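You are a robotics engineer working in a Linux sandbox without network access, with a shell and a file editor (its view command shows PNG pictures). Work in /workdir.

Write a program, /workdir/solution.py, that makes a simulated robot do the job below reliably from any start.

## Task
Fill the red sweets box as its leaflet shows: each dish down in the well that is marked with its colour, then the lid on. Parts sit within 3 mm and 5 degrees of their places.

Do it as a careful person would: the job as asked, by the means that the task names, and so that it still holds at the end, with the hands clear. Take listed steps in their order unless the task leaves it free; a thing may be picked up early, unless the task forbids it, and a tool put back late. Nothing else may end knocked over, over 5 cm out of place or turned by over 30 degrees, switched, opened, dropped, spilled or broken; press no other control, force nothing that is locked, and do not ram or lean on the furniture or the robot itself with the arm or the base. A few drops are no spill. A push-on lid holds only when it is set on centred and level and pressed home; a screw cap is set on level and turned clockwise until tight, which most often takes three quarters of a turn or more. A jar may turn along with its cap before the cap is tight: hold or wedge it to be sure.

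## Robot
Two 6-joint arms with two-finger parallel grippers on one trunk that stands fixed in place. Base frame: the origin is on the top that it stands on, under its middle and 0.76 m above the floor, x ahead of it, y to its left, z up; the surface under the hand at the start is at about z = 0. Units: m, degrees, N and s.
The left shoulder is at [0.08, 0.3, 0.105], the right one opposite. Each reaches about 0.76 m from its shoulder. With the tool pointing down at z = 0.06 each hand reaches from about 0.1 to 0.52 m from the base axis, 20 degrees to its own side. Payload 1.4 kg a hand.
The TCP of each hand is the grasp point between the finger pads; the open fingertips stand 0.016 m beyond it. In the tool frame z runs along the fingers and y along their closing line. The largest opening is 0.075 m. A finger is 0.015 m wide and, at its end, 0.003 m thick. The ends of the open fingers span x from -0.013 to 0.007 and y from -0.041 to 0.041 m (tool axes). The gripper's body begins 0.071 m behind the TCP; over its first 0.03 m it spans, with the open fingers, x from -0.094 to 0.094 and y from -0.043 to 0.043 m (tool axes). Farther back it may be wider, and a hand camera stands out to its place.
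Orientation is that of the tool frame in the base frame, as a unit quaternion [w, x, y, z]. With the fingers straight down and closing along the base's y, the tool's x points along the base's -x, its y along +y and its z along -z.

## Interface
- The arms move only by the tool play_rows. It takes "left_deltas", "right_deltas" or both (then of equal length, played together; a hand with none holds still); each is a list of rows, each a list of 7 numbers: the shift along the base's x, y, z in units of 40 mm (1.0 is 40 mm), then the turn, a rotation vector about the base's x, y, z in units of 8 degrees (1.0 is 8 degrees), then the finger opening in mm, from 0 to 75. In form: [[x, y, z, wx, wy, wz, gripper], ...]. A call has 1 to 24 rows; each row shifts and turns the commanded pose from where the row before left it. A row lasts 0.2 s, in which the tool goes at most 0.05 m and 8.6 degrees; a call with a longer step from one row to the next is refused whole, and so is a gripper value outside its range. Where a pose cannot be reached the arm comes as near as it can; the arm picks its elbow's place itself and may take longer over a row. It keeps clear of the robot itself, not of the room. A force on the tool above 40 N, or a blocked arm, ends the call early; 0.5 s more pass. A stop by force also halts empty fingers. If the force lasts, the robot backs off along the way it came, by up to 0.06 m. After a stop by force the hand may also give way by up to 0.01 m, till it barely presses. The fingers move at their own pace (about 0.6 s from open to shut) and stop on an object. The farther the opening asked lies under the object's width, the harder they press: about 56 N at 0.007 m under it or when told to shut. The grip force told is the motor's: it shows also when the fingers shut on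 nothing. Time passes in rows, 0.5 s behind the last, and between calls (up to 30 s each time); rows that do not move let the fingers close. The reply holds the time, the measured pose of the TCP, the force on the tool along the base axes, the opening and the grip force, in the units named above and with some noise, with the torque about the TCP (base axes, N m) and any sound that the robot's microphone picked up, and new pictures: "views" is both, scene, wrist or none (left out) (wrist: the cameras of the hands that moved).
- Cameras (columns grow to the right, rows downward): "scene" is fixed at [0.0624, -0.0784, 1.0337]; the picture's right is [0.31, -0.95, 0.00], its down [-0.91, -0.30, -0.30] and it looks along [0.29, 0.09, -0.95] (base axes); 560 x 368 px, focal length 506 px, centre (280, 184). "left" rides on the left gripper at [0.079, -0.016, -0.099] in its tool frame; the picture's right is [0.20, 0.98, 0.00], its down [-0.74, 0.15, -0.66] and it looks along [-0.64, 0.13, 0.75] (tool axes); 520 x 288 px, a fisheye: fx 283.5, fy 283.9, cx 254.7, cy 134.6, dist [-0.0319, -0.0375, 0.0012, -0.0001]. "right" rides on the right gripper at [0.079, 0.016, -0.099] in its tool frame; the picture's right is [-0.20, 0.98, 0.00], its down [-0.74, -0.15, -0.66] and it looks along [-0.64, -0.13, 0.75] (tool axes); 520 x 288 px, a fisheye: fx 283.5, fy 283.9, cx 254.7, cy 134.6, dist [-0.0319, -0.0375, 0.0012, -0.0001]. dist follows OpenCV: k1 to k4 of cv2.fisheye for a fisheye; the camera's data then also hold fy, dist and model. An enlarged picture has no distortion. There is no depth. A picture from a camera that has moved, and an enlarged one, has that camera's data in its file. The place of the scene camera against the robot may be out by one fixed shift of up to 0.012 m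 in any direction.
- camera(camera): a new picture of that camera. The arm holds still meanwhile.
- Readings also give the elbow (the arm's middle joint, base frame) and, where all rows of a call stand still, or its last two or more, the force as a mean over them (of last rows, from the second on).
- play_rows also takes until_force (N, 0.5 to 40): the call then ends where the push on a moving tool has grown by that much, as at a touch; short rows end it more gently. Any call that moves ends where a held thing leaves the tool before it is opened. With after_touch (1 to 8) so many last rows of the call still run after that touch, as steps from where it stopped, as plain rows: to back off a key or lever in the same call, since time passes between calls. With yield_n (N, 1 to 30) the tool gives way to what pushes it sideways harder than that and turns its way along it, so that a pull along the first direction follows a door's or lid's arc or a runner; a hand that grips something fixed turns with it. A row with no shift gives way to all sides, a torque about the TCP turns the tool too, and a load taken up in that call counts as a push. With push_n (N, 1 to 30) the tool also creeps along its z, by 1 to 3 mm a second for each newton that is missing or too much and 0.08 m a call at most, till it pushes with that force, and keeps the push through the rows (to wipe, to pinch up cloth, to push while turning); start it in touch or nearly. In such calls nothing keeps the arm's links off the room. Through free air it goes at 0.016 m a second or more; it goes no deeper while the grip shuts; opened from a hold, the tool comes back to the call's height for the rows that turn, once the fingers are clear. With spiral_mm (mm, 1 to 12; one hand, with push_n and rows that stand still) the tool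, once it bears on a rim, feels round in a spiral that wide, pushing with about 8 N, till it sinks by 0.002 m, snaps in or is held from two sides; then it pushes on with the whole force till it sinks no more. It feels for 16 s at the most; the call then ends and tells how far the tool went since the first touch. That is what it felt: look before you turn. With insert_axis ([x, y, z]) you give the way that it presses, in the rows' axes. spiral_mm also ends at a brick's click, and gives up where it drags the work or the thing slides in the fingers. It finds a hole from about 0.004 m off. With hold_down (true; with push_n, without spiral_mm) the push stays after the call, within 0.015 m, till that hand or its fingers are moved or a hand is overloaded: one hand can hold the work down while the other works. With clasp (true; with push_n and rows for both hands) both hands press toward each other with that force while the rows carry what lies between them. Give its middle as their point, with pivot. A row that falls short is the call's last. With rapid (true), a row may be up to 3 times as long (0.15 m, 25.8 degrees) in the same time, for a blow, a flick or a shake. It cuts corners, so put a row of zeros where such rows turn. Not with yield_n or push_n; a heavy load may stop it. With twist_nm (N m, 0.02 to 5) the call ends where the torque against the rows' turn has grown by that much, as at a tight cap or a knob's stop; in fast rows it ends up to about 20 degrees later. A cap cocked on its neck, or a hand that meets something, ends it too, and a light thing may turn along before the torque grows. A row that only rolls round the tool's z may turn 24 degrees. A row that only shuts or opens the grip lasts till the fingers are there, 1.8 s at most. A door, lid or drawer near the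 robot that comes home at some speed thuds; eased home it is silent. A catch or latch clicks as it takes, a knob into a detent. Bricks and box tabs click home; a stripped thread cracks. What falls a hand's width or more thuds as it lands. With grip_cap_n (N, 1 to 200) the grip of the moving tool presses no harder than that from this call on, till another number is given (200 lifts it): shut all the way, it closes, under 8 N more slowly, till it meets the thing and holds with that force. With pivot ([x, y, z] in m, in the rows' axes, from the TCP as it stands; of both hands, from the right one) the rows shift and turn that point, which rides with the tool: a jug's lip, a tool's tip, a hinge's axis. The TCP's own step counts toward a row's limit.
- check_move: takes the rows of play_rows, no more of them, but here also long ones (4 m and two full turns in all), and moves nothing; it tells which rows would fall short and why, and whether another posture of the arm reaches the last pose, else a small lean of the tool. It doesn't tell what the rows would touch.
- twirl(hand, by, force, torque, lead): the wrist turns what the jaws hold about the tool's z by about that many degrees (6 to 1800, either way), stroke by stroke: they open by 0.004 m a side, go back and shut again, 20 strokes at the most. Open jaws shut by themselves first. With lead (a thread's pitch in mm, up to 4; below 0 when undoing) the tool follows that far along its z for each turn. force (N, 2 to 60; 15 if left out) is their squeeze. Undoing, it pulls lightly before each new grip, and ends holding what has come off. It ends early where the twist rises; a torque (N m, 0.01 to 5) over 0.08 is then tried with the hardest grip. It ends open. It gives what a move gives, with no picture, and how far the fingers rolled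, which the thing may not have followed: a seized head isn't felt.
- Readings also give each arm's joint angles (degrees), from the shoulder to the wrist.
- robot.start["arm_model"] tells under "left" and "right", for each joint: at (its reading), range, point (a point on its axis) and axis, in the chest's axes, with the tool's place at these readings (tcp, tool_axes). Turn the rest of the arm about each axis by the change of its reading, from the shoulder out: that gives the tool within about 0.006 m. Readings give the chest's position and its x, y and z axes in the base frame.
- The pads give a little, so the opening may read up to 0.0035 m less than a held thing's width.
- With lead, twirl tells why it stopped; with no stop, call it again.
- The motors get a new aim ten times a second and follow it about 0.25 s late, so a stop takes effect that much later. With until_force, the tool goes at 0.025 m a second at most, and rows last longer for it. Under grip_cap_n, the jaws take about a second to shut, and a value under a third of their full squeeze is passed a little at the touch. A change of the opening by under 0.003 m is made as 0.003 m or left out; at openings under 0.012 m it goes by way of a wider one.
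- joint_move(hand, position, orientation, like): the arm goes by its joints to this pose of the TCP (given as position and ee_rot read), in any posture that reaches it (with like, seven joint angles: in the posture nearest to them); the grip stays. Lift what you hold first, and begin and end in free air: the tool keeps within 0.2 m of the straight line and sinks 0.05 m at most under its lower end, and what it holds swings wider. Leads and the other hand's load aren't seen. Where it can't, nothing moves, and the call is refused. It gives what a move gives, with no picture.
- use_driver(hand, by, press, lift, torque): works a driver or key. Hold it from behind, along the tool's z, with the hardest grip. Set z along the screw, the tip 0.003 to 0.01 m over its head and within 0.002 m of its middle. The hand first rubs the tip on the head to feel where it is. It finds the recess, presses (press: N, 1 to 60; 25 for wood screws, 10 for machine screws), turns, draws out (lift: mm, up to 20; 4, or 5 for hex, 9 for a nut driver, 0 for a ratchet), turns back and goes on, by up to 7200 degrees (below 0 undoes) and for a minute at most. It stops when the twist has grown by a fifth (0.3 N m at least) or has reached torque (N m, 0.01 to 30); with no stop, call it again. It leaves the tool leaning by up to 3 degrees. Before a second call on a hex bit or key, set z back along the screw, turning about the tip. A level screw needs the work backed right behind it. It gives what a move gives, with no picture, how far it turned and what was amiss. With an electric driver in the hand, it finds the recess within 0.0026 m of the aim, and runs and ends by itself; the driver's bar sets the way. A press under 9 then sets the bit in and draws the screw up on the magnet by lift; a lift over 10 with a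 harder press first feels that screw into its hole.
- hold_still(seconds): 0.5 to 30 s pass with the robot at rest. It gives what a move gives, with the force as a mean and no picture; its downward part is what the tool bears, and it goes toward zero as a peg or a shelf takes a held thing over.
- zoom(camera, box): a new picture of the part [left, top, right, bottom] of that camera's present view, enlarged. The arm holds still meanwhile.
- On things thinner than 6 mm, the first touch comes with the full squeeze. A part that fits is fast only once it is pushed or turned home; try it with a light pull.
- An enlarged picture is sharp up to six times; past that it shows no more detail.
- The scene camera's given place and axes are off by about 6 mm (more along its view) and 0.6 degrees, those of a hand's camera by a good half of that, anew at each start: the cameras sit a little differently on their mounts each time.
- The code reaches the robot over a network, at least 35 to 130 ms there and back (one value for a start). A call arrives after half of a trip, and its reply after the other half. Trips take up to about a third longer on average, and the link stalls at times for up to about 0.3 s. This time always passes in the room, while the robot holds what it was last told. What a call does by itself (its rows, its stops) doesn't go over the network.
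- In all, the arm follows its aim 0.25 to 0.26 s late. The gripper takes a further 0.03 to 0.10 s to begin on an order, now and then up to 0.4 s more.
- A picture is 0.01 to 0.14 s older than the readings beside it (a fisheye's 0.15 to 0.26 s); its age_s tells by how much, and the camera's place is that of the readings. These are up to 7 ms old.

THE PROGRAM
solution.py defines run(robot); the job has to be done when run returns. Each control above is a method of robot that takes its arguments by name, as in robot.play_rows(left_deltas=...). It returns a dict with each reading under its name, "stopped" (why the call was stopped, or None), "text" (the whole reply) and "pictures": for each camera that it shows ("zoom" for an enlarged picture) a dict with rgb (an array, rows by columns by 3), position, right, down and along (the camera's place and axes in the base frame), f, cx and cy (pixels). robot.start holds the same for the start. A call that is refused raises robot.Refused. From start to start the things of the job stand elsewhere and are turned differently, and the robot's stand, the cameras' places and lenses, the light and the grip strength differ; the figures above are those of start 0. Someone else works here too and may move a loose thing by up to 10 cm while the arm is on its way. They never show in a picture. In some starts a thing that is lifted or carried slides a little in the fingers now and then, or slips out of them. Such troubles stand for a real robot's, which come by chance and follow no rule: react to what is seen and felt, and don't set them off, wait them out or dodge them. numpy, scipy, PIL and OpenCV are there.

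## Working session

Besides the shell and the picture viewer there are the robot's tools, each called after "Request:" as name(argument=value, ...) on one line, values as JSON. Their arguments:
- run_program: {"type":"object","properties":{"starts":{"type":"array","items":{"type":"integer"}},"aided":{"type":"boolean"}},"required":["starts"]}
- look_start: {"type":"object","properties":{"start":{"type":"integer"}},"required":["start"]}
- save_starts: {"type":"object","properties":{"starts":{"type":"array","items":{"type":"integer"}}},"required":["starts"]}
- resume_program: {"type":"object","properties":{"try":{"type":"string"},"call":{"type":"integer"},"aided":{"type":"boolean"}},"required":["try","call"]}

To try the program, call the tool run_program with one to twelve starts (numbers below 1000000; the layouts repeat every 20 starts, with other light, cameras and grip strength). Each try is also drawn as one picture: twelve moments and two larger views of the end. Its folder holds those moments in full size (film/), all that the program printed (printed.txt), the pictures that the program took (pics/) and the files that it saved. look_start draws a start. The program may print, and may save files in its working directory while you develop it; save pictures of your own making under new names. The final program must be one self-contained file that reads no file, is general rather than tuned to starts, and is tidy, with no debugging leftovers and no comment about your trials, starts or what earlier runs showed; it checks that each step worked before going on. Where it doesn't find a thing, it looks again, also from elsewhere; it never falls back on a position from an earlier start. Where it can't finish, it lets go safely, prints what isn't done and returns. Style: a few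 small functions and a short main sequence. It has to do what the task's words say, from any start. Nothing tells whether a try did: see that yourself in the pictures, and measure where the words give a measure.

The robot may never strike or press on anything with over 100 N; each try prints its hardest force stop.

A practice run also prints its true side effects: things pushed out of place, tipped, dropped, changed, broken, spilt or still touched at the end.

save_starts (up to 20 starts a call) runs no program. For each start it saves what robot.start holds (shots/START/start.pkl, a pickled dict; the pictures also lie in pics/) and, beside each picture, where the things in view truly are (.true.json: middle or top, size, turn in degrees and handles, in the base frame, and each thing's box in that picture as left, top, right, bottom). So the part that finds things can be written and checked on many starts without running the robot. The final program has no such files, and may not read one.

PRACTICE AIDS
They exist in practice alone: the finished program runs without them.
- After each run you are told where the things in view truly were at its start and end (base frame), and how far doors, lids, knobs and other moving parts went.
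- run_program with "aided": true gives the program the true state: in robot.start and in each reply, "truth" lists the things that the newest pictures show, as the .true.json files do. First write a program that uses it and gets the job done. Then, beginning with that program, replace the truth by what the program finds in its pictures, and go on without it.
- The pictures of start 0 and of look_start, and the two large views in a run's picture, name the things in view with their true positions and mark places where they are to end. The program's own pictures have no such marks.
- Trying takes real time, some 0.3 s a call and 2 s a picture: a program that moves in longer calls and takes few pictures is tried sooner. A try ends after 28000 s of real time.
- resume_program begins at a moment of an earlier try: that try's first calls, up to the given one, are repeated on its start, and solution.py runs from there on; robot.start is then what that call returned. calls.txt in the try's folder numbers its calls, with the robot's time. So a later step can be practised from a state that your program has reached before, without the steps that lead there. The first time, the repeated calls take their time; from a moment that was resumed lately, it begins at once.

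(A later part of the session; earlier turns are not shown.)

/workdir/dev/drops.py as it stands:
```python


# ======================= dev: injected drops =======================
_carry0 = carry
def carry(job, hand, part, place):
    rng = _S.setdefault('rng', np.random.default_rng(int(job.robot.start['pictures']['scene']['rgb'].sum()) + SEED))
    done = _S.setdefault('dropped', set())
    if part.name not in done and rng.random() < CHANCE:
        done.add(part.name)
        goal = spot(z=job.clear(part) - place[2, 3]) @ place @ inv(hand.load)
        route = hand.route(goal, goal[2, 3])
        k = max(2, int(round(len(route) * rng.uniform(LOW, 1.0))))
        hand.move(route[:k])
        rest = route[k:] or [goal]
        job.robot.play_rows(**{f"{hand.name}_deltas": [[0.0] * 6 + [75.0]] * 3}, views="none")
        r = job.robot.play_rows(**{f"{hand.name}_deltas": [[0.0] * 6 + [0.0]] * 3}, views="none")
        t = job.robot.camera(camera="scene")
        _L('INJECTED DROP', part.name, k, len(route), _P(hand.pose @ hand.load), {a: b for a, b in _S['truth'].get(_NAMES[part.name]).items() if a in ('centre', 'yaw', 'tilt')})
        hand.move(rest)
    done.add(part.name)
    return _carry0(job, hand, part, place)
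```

View /workdir/tmp/a.png

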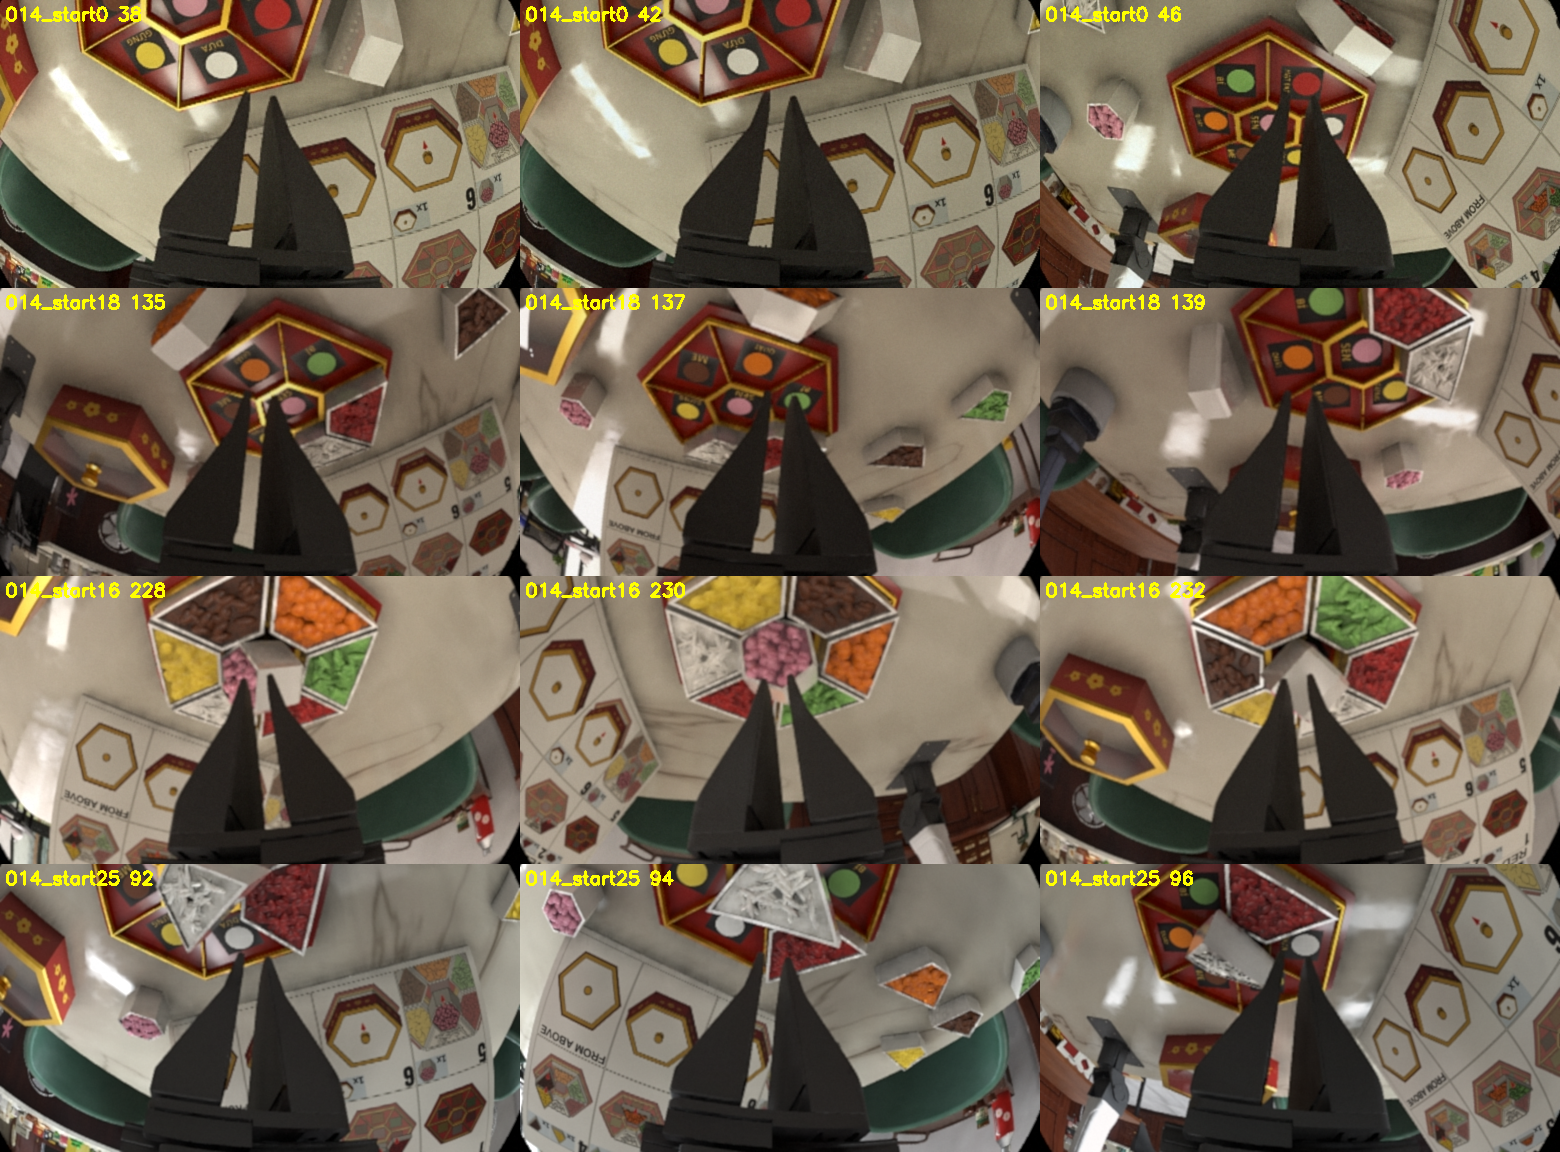

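```bash
cd /workdir; wc -l dev/sol.py; cat dev/build.sh; sed -n 1,480p dev/sol.py
```

```text
925 dev/sol.py
#!/bin/bash
cd /workdir
if [ "$1" = final ]; then cp dev/sol.py solution.py
elif [ "$1" = drops ]; then (cat dev/sol.py dev/shim.py; echo "SEED, CHANCE, LOW = $2, $3, $4"; cat dev/drops.py) > solution.py
else cat dev/sol.py dev/shim.py > solution.py; fi
python3 -c "import solution" && echo built $1
"""Fills the sweets box: each dish into the well of its colour, then the lid.

The scene camera finds the parts. A hand's camera guides each grip and, seeing the held part and the box in one
picture, steers the part into its place. Poses are 4 x 4 matrices, lengths are in metres and angles in degrees.
"""
from collections import namedtuple
from contextlib import suppress
from copy import copy
from itertools import product

import cv2
import numpy as np
from numpy.linalg import inv, norm
from scipy.optimize import linear_sum_assignment
from scipy.spatial import ConvexHull
from scipy.spatial.transform import Rotation

MM = 0.001


class Setback(Exception):
    """A step did not work."""


def require(condition, trouble):
    if not condition:
        raise Setback(trouble)


# ---------------------------------------------------------------- geometry

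def frame(shift=(0, 0, 0), turn=(0, 0, 0)):
    """A pose from a shift and a rotation vector."""
    pose = np.eye(4)
    pose[:3, :3] = Rotation.from_rotvec(turn, degrees=True).as_matrix()
    pose[:3, 3] = shift
    return pose


def spot(x=0.0, y=0.0, z=0.0, yaw=0.0):
    return frame((x, y, z), (0, 0, yaw))


def carried(pose, points):
    return points @ pose[:3, :3].T + pose[:3, 3]


def turn_of(pose):
    return Rotation.from_matrix(pose[:3, :3]).as_rotvec(degrees=True)


def tilt_of(pose):
    return np.degrees(np.arccos(np.clip(pose[2, 2], -1, 1)))


def between(a, b, share):
    step = inv(a) @ b
    return a @ frame(share * step[:3, 3], share * turn_of(step))


def levelled(pose, z=0.0):
    return spot(*pose[:2, 3], z, np.degrees(np.arctan2(pose[1, 0] - pose[0, 1], pose[0, 0] + pose[1, 1])))


def apart(a, b):
    """How far two poses lie apart, with a degree counted as a millimetre."""
    return np.hypot(norm(a[:3, 3] - b[:3, 3]), MM * norm(turn_of(inv(a) @ b)))


def solid(points):
    """The planes that bound the points' convex hull."""
    return np.unique(ConvexHull(points).equations.round(6), axis=0)


def prism(outline, bottom, top):
    return solid([(x, y, z) for x, y in outline for z in (bottom, top)])


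# ---------------------------------------------------------------- the parts

WHITE, GOLD, DARK = range(3)            # the channels in which edges are sought
STRETCH = 0.004                         # an edge is felt this far to both sides of each of its points
RIM, FOOT = 0.0026, 0.003               # the width of a dish's rim, the height of its foot
CAP = 0.003                             # the height of the gold on the box's walls
FLOOR, WALL = 0.012, 0.022              # the heights of the box's floor and walls
WELL = 0.0643                           # from the box's middle to an outer well's

# edges: what it is known by; screens: solids that hide what lies behind; grip: the height and width to hold it at.
Shape = namedtuple("Shape", "outline height symmetry edges screens grip", defaults=((), None))


def hexagon(apothem):
    angles = np.radians(np.arange(30, 391, 60))
    return np.c_[np.cos(angles), np.sin(angles)] * apothem / np.cos(np.pi / 6)


def trapezoid(inset):
    """The outline of an outer dish; its long side faces +x."""
    x = 0.028 - inset
    long, short = 0.0345 + np.array([x, -x]) * np.tan(np.pi / 6) - inset / np.cos(np.pi / 6)
    return np.array([(x, -long), (x, long), (-x, short), (-x, -short), (x, -long)])


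def edges(paths, top, channel, drop=0.0):
    """Points on level paths that have a face on their left which is bright in the channel.

    Each row: x, y, z, the way out of the face (x, y), how far its bright side reaches down, the channel.
    """
    rows = []
    for a, b in (side for path in paths for side in zip(path, path[1:])):
        length = norm(b - a)
        for run in np.linspace(STRETCH, length - STRETCH, int(length / STRETCH) - 1):
            rows.append([*(a + (b - a) * run / length), top, (b - a)[1] / length, (a - b)[0] / length, drop, channel])
    return np.array(rows)


def dish(outline, height, symmetry, heap):
    """outline(inset) gives the dish's outline; heap is how far the sweets stand above its rim."""
    lines = [edges([outline(0)], height, WHITE), edges([outline(RIM)[::-1]], height, WHITE, 0.002), edges([outline(0)], FOOT, WHITE)]
    screens = [prism(outline(1.5 * MM), FOOT + 1.5 * MM, height - 1.5 * MM), prism(outline(0.009), height / 2, height + heap - MM)]
    return Shape(outline(0), height, symmetry, np.vstack(lines), screens, (height - 0.006, 0.056))


def hexagon_ring(inner, outer, bottom, top):
    return [prism([*hexagon(inner)[i:i + 2], *hexagon(outer)[i:i + 2]], bottom, top) for i in range(6)]


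DIVIDERS = [side @ spot(yaw=yaw)[:2, :2].T for yaw in range(30, 390, 60)
            for side in np.array([[(0.041, -0.0014), (0.108, -0.0014)], [(0.108, 0.0014), (0.041, 0.0014)]])]
BOX = Shape(hexagon(0.106), WALL, 60,
            edges([hexagon(0.0968), hexagon(0.0937)[::-1], hexagon(0.0346), hexagon(0.0292)[::-1], *DIVIDERS], WALL, GOLD, CAP),
            [prism(hexagon(0.095), 0, WALL - CAP)])
OUTER_DISH = dish(trapezoid, 0.030, 360, 0.001)
MIDDLE_DISH = dish(lambda inset: hexagon(0.028 - inset), 0.046, 60, 0.004)
LID = Shape(hexagon(0.103), 0.055, 60, edges([hexagon(0.103), hexagon(0.0893)[::-1]], 0.055, GOLD),
            [*hexagon_ring(0.0893, 0.103, 0.052, 0.0535), *hexagon_ring(0.099, 0.103, 0, 0.052),
             prism(hexagon(0.012), 0.055, 0.081)], (0.072, 0.022))

# In the leaflet's order: the colours of the sweets and of their well's mark (see View.colour).
COLOURS = {"red": ((0.89, -0.02, -0.15), (1.04, -0.01, 0.00)),
           "white": ((-0.01, -0.02, 0.06), (-0.01, -0.02, 0.13)),
           "orange": ((0.57, 0.69, 0.05), (0.51, 0.82, 0.12)),
           "green": ((-0.33, 0.48, -0.29), (-0.29, 0.47, -0.11)),
           "yellow": ((0.11, 0.83, 0.08), (0.08, 0.84, 0.11)),
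           "brown": ((0.32, 0.13, -0.37), (0.37, 0.18, -0.24)),
           "pink": ((0.36, -0.18, 0.02), (0.29, -0.15, 0.10))}
SWEETS, MARKS = np.array(list(COLOURS.values())).swapaxes(0, 1)
WELLS = [spot(yaw=yaw) @ spot(WELL, 0, FLOOR) for yaw in range(0, 360, 60)] + [spot(z=FLOOR)]


class Part:
    """pose: where it was last seen; seat: its place in the box's frame; rest: where it sits in that frame."""

    def __init__(self, name, shape, seat=None):
        self.name, self.shape, self.seat = name, shape, seat
        self.pose, self.lost, self.rest = spot(), True, None
        self.corners = np.c_[shape.outline, np.zeros(len(shape.outline))]


# ---------------------------------------------------------------- seeing

class View:
    """A picture, the pose of the camera that took it, and the solids (planes, pose) known to be in the way."""

    def __init__(self, picture):
        self.picture, self.screens, self.from_scene = picture, [], False
        self.pose = frame(picture["position"], turn_of(np.array([picture[a] for a in ("right", "down", "along")]).T))
        self.rgb = picture["rgb"].astype(np.float32)
        r, g, b = cv2.split(cv2.GaussianBlur(self.rgb, (0, 0), 0.6))
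        self.channels = cv2.merge([np.minimum(g, b), g - b, -r])

    def behind(self, part):
        """The same view with the part in the way."""
        view = copy(self)
        view.screens = [*self.screens, *((planes, part.pose) for planes in part.shape.screens)]
        return view

    def pixels(self, points):
        x, y, z = np.moveaxis((points - self.pose[:3, 3]) @ self.pose[:3, :3], -1, 0)
        p = self.picture
        if p.get("model") == "fisheye":
            radius = np.hypot(x, y) + 1e-12
            angle = np.minimum(np.arctan2(radius, z), 1.3)
            scale = angle * np.polyval([*p["dist"][::-1], 1], angle ** 2) / radius
        else:
            scale = 1 / np.maximum(z, 1e-3)
        return np.stack([p["f"] * x * scale + p["cx"], p.get("fy", p["f"]) * y * scale + p["cy"]], -1) - 0.5

    def within(self, pixels, border=3):
        return np.all((pixels > border) & (pixels < np.array(self.rgb.shape[1::-1]) - 1 - border), axis=-1)

    def shows(self, points, screens=()):
        """Which of the points lie in the picture and behind no known solid."""
        seen = self.within(self.pixels(points))
        for planes, pose in [*self.screens, *screens]:
            planes = planes @ inv(pose)
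            near, far = (p @ planes[:, :3].T + planes[:, 3] - MM for p in (points, self.pose[:3, 3]))
            cross = near / (near - far + 1e-12)
            seen &= np.where(near > far, cross, 0).max(axis=1) >= np.where(near < far, cross, 1).min(axis=1).clip(0, 1)
        return seen

    def colour(self, points):
        """At the points, against the room's grey: log red/green, log green/blue and half of log red."""
        points = points[self.shows(points)]
        if len(points) < 20:
            return np.full(3, 9.0)
        room = self.rgb[::4, ::4].reshape(-1, 3)
        room = room[(room.max(axis=1) > 80) & (room.max(axis=1) < 235)]
        hue = np.ptp(room, axis=1) / room.max(axis=1)
        grey = np.median(room[hue <= max(0.25, hue.min())], axis=0)
        r, g, b = np.log((np.median(sampled(self.rgb, self.pixels(points)[None])[0], axis=0) + 10) / (grey + 10))
        return np.array([r - g, g - b, r / 2])


def patch(pose, radius):
    return carried(pose, radius * np.mgrid[-1:1:9j, -1:1:9j, 0:1].reshape(3, -1).T)


def sampled(image, pixels):
    return cv2.remap(image, pixels.astype(np.float32), None, cv2.INTER_LINEAR, borderMode=cv2.BORDER_REPLICATE)


def visible_edges(view, shape, pose):
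    """The shape's edge points in view, in its frame: places, ways out, channels, whether they face the camera,
    and how far up or down from there the edge may seem to lie (a side that faces the camera can be light or dark)."""
    points, out = shape.edges[:, :3].copy(), np.c_[shape.edges[:, 3:5], np.zeros(len(shape.edges))]
    facing = np.sum((carried(inv(pose), view.pose[:3, 3]) - points) * out, axis=1) > 0
    vague = np.outer(facing * shape.edges[:, 5] / 2, (0, 0, 1))
    seen = view.shows(carried(pose, points), [(planes, pose) for planes in shape.screens])
    return (a[seen] for a in (points - vague, out, shape.edges[:, 6].astype(int), facing, vague))


def edge_offsets(view, pose, points, out, channel, reach):
    """How far (pixels) the picture's edges lie from the points, along which directions, and pixels a metre."""
    at = view.pixels(carried(pose, points))
    along, outward = (view.pixels(carried(pose, points + STRETCH * d)) - at for d in (np.cross(out, (0, 0, 1)), out))
    scale = np.maximum(norm(along, axis=1), norm(outward, axis=1)) / STRETCH
    across = along[:, ::-1] * (1, -1) / norm(along, axis=1)[:, None]
    across *= np.sign(np.sum(across * outward, axis=1))[:, None]
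    spread = np.linspace(-1, 1, 33)
    steps = spread * np.maximum(reach * scale, 2.5)[:, None]
    line = at[:, None] + steps[..., None] * across[:, None]
    falls = [(sampled(view.channels, line + (run * along - 0.75 * across)[:, None])
              - sampled(view.channels, line + (run * along + 0.75 * across)[:, None]))[np.arange(len(at)), :, channel]
             for run in np.linspace(-0.9, 0.9, 7)]
    fall = np.mean(falls, axis=0) - 0.5 * np.std(falls, axis=0)
    before, middle, after = fall[:, :-2], fall[:, 1:-1], fall[:, 2:]
    worth = (middle >= before) * (middle > after) * (middle > 1.5) * middle * np.exp(-spread[1:-1] ** 2)
    summit = steps[:, 1:-1] + steps[:, 17:18] * (after - before) / np.maximum(4 * middle - 2 * after - 2 * before, 1e-6)
    return np.where(worth.any(axis=1), summit[np.arange(len(at)), worth.argmax(axis=1)], np.nan), across, scale


def fit(view, shape, pose, doubt, reaches=(5, 4, 3, 2, 1.5, 1, 1)):
    """Draws the shape's edges onto those in the picture. Gives the share of edge points that agree, and the pose.

    doubt: how far the first pose may be out along and about its axes; reaches: how far (mm) each round searches.
    """
    first, share = pose, 0.0
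    stiffness = np.r_[doubt, 0.3] ** -2.0        # the seventh unknown is how much blur widens bright lines (pixels)
    units = np.r_[[0.1 * MM] * 3, [0.1] * 3]
    nudges = [frame(n[:3], n[3:]) for n in np.diag(units)]
    for reach in reaches:
        points, out, channel, facing, vague = visible_edges(view, shape, pose)
        if len(points) < 16:
            return 0.0, pose
        offset, across, scale = edge_offsets(view, pose, points, out, channel, reach * MM + vague[:, 2])
        at = view.pixels(carried(pose, points))
        *moves, leeway = [np.sum((view.pixels(carried(pose, moved)) - at) * across, axis=1)
                          for moved in [*(carried(n, points) for n in nudges), points + vague]]
        slope = np.c_[np.transpose(moves) / units, np.ones(len(at))]
        found, offset = np.isfinite(offset), np.nan_to_num(offset)
        drift = np.r_[(inv(first) @ pose)[:3, 3], turn_of(inv(first) @ pose), 0]
        width, step = np.maximum(0.3 * reach * MM * scale, 0.6) + 1.5 * np.abs(leeway), np.zeros(7)
        for _ in range(5):
            weight = 0.3 * found / (width * (1 + ((offset - slope @ step) / width) ** 2)) ** 2
            step = np.linalg.solve(slope.T * weight @ slope + np.diag(stiffness),
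                                   slope.T * weight @ offset - stiffness * drift)
        pose = pose @ frame(step[:3], step[3:6])
        agree = found & (np.abs(offset - slope @ step) < 1.3 * width)
        share = agree.sum() / max(np.sum(agree | ~facing), min(0.35 * len(shape.edges), 80))
    return share, pose


def straight_lines(view, plane, channel, half, cell):
    """The picture laid onto a plane, as a field of edge directions (doubled angles) of 2 * half + 1 cells square."""
    axis = (np.arange(4 * half + 2) - 2 * half - 0.5) * cell / 2
    x, y = np.meshgrid(axis, axis)
    pixels = view.pixels(carried(plane, np.dstack([x, y, 0 * x])))
    grain = np.clip(norm(pixels[2 * half, 2 * half] - pixels[2 * half + 1, 2 * half + 1]), 0.5, 10)
    plan = sampled(cv2.GaussianBlur(view.channels[..., channel], (0, 0), 0.3 * grain), pixels)
    slope = (cv2.Sobel(plan, -1, 1, 0) + 1j * cv2.Sobel(plan, -1, 0, 1)) / 8 * view.within(pixels)
    lines = slope ** 2 / (np.abs(slope) ** 2 + 9)
    lines = np.dstack([lines.real, lines.imag]).astype(np.float32)
    return cv2.GaussianBlur(cv2.resize(lines, None, fx=0.5, fy=0.5, interpolation=cv2.INTER_AREA), (0, 0), 0.8)


def candidates(view, shape, guess, reach, swing, count, cell=0.002):
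    """The poses within reach and swing of the guess where the picture has edges like the shape's."""
    half, span = int(norm(shape.edges[:, :2], axis=1).max() / cell) + 2, int(reach / cell)
    swing = min(swing, shape.symmetry / 2)
    yaws = np.linspace(-swing, swing, int(swing * half / 40) + 3)
    scores = np.zeros((len(yaws), 2 * span + 1, 2 * span + 1), np.float32)
    for top, channel in np.unique(shape.edges[shape.edges[:, 2] > FOOT][:, (2, 6)], axis=0):
        x, y, _, out_x, out_y = shape.edges[shape.edges[:, 2] == top, :5].T
        lines = straight_lines(view, guess @ spot(z=top), int(channel), half + span, cell)
        for score, turn in zip(scores, np.exp(1j * np.radians(yaws))):
            at, way = (x + 1j * y) * turn / cell, ((out_x + 1j * out_y) * turn) ** 2
            stencil = np.zeros((2 * half + 1, 2 * half + 1, 2), np.float32)
            np.add.at(stencil, (np.rint(at.imag).astype(int) + half, np.rint(at.real).astype(int) + half),
                      np.c_[way.real, way.imag])
            score += cv2.matchTemplate(lines, stencil, cv2.TM_CCORR)
    score, which = scores.max(axis=0), scores.argmax(axis=0)
    for _ in range(count):
        row, column = np.unravel_index(score.argmax(), score.shape)
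        yield guess @ spot((column - span) * cell, (row - span) * cell, 0, yaws[which[row, column]])
        cv2.circle(score, (int(column), int(row)), 2 + span // 10, float(scores.min()), -1)


def sightings(view, shape, guess, reach, swing, count=4, height=0.005, tilt=2.0):
    """The poses near the guess at which the shape fits the picture, each behind its share of agreement, best first."""
    doubt = (0.01, 0.01, height, tilt, tilt, 5.0)
    fits = [fit(view, shape, pose, doubt) for pose in candidates(view, shape, guess, reach, swing, count)]
    return sorted(fits, key=lambda f: -f[0])


def sight(view, part, *searches):
    """Looks for the part where it should be, then by each search (see sightings). Notes where it is, if it is seen."""
    best, enough = fit(view, part.shape, part.pose, (0.005, 0.005, 0.005, 3, 3, 3)), 0.85
    for search in searches:
        if best[0] < enough:
            best, enough = max(best, sightings(view, part.shape, part.pose, *search)[0], key=lambda f: f[0]), 0.68
    if best[0] > 0.68:
        part.pose = best[1]
    return best[0] > 0.68


def rim_agreement(view, shape, pose):
    """The share of a dish's rim that agrees with the picture: on its weakest side, and along its inner edge."""
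    points, out, channel, facing, vague = visible_edges(view, shape, pose)
    offset, _, scale = edge_offsets(view, pose, points, out, channel, MM + vague[:, 2])
    agree, sides = np.abs(offset) < 0.7 + vague[:, 2] * scale, solid(shape.outline)
    side = (points[:, :2] @ sides[:, :2].T + sides[:, 2]).argmax(axis=1)
    counted, inner = (agree | ~facing) & (points[:, 2] > FOOT), np.sum(points * out, axis=1) < 0
    shares = [np.sum(agree & these) / max(np.sum(these), 4) for these in (*(counted & (side == i) for i in range(len(sides))), inner)]
    return min(shares[:-1]), shares[-1]


def is_it(view, part, share, pose):
    """Whether a fit shows this very part. A dish needs its whole white rim and sweets of its colour."""
    if part.name not in COLOURS or share < 0.7:
        return share > 0.85
    rim = part.shape.edges[part.shape.edges[:, 5] > 0]
    tint = norm(view.colour(carried(pose, rim[:, :3] - np.c_[rim[:, 3:5], 0 * rim[:, 0]] * RIM / 2))[:2])
    misses = view.colour(patch(pose @ spot(z=part.shape.height - 0.003), 0.015)) - SWEETS
    misses[:, 2] *= np.where(misses[:, 2] < 0, 0.4, 1)      # it may lie in shade
    misses = norm(misses, axis=1)
    weakest, inner = rim_agreement(view, part.shape, pose)
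    return (tint < (0.2 if part.name == "white" else 0.4) and misses.min() < 0.5
            and list(COLOURS)[misses.argmin()] == part.name and weakest > 0.58 and inner > 0.75)


# ---------------------------------------------------------------- the arms

DOWN = frame(turn=(0, 180, 0))
PAD = np.array([-0.004, 0, 0.008])      # the middle of the finger pads, in the tool frame
CLEAR = 0.07                            # the height at which a dish passes over everything but the lid's knob
# Shifts along the arm and outward swings of the fingers that may bring a pose into reach, the slightest first.
EASINGS = np.array([frame((shift, 0, 0), (0, -swing, 0)) for shift, swing in sorted(
    product(np.arange(-12, 6) / 100, range(0, 50, 2)), key=lambda e: 100 * abs(e[0]) + e[1])])
FINGER = solid(MM * np.array([(5, 0, 14), (-6, 0, 14), (-33, 0, -20), (-33, 0, -60), (20, 0, -60), (5, 3, 14), (-6, 3, 14),
                              (10, 12, -20), (-20, 12, -20), (15, 25, -60), (-25, 25, -60)]))
# The open fingers' outlines as the left camera sees them: y, and a path of (x, z), in the tool frame (mm).
FINGER_LINES = [(37.5, [(-2.9, 13.7), (-29.6, -24.5)]), (43, [(26.2, -52.4), (11.3, -20.8), (-2.4, 26.0)]),
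                (-37.5, [(4.9, 14.2), (-6.1, 13.9), (-32.7, -19.1)]), (-43, [(12.5, -29.2), (8.5, -15.8), (2.1, 18.5)])]


class Hand:
    """One arm. Its pose is the reading, corrected by what its camera has shown of the table's slope and height.

    load: the pose of the part that it holds, in the tool frame; looks: over how many pictures that is the mean.
    """

    def __init__(self, robot, name, side):
        self.robot, self.name, self.side = robot, name, side
        self.base, self.skew, self.sag = np.array([0.06, 0.3 * side]), np.zeros(3), 0.0
        self.opening, self.levelled, self.load, self.looks = 75.0, False, None, 0
        self.note(robot.start)
        self.camera = inv(self.pose) @ View(robot.start["pictures"][name]).pose

    def note(self, reply):
        turn = Rotation.from_quat(np.roll(reply[f"{self.name}_ee_rot"], -1)).as_rotvec(degrees=True)
        self.pose = self.corrected(frame(reply[f"{self.name}_position"], turn))
        self.gap = reply[f"{self.name}_opening"]

    def bearing(self, points):
        return np.arctan2(points[..., 1] - self.base[1], points[..., 0] - self.base[0])

    def corrected(self, poses, way=1):
        """True poses from readings, or the other way (-1). The skew turns along with the arm."""
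        slope = (self.skew[0] + 1j * self.skew[1]) * np.exp(1j * self.bearing(poses[..., :3, 3])).ravel()
        turn = Rotation.from_rotvec(way * np.c_[slope.real, slope.imag, 0 * slope.real]).as_matrix()
        poses = poses.copy()
        poses[..., :3, :3] = turn.reshape(poses[..., :3, :3].shape) @ poses[..., :3, :3]
        poses[..., 2, 3] += way * self.sag
        return poses

    def level(self, seen):
        """Corrects the hand's pose by a thing that stands on the table. Gives the thing's corrected pose."""
        reading, relative = self.corrected(self.pose, -1), inv(self.pose) @ seen
        self.skew += np.cross(seen[:3, 2], (0, 0, 1)) @ spot(yaw=np.degrees(self.bearing(reading[:3, 3])))[:3, :3]
        self.sag -= (self.corrected(reading) @ relative)[2, 3]
        self.pose, self.levelled = self.corrected(reading), True
        return self.pose @ relative

    def joints(self, poses):
        """The arm's bearing, the elbow's bend, the wrist's pitch and the roll at these tool poses."""
        x, y, z, tcp = np.moveaxis(self.corrected(poses, -1)[..., :3, :], -1, 0)
        wrist = tcp - 0.044 * x - 0.1663 * z
        bearing = self.bearing(wrist)
        x_out, y_out, z_out = (a[..., 0] * np.cos(bearing) + a[..., 1] * np.sin(bearing) for a in (x, y, z))
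        pitch = np.arctan2(z_out, z[..., 2]) % (2 * np.pi)
        out = norm(wrist[..., :2] - self.base, axis=-1) - 0.02 - 0.074 * np.sin(pitch)
        up = wrist[..., 2] - 0.105 - 0.074 * np.cos(pitch)
        bend = np.arccos(np.clip((out ** 2 + up ** 2 - 0.264 ** 2 - 0.2522 ** 2) / (2 * 0.264 * 0.2522), -1, 1))
        forearm = np.arctan2(out, up) - np.arctan2(0.2522 * np.sin(bend), 0.264 + 0.2522 * np.cos(bend)) + bend + 0.24
        roll = np.arctan2(*(a_out * np.cos(pitch) - a[..., 2] * np.sin(pitch) for a, a_out in ((y, y_out), (x, x_out))))
        return np.degrees([bearing, bend, pitch - forearm, roll])

    def slack(self, poses):
        """What the joint nearest to its end has to spare at these tool poses."""
        _, bend, pitch, roll = self.joints(poses)
        return np.min([(bend - 15) / 3, 88 - pitch, (118 - np.abs(roll)) / 2], axis=0)

    def raised(self, lift):
        """The pose that much above the present one, or as high as the arm gets."""
        poses = [spot(z=z) @ self.pose for z in np.linspace(max(lift, 0), 0, 12)]
        return next((pose for pose in poses if self.slack(pose) > 1), self.pose)

    def eased(self, pose):
        """The nearest pose that is in easy reach and clear of the arm's base."""
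        x, y, z = pose[:3, 3]
        here = spot(x, y, z, np.degrees(self.bearing(pose[:3, 3])))
        poses = here @ spot(max(0.2 - norm((x, y) - self.base), 0)) @ EASINGS @ inv(here) @ pose
        return poses[np.argmax((self.slack(poses) > 2) & (norm(poses[:, :2, 3] - self.base, axis=1) > 0.195))]

    def route(self, goal, height):
        """Poses that lead up to the height, across clear of the arm's base and the leaflet, and down to the goal."""
        start = self.pose
        spin = (self.joints(goal) - self.joints(start))[[0, 3]].sum()
        lean = turn_of(spot(yaw=-spin) @ goal @ inv(start))
        count = int(max(abs(spin) / 15, norm(goal[:3, 3] - start[:3, 3]) / 0.04)) + 2
        poses = [self.raised(height - start[2, 3])]
        for share in np.linspace(0, 1, count):
            pose = spot(yaw=share * spin) @ frame(turn=share * lean) @ start
            x, y, _ = start[:3, 3] + share * (goal - start)[:3, 3]
            pose[:3, 3] = min(x, 0.43), y, height
            poses.append(self.eased(pose))
        return [*poses, goal]

    def rows(self, poses, stride, swing):
        rows = []
        for a, b in zip([self.pose, *poses], poses):
            shift, turn = b[:3, 3] - a[:3, 3], turn_of(self.corrected(b, -1) @ inv(self.corrected(a, -1)))
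            count = int(max(norm(shift) / stride, norm(turn) / swing)) + 1
            rows += [[*map(float, np.r_[shift / 0.04, turn / 8] / count), self.opening]] * count
        return rows

    def play(self, rows, **limits):
        """Tells whether the rows ran to their end."""
        reply = self.robot.play_rows(**{f"{self.name}_deltas": rows}, views="none", **limits)
        self.note(reply)
        require(self.load is None or self.gap > 0.008, "it slipped out of the fingers")
        return not reply["stopped"]

    def move(self, poses, **limits):
        rows = self.rows(poses, 0.03, 8)
        return all(self.play(rows[first:first + 24], **limits) for first in range(0, len(rows), 24))

    def travel(self, goal, height=0.125):
        """Goes to the goal; by way of the height, unless the goal is near. Tells whether it got there."""
```

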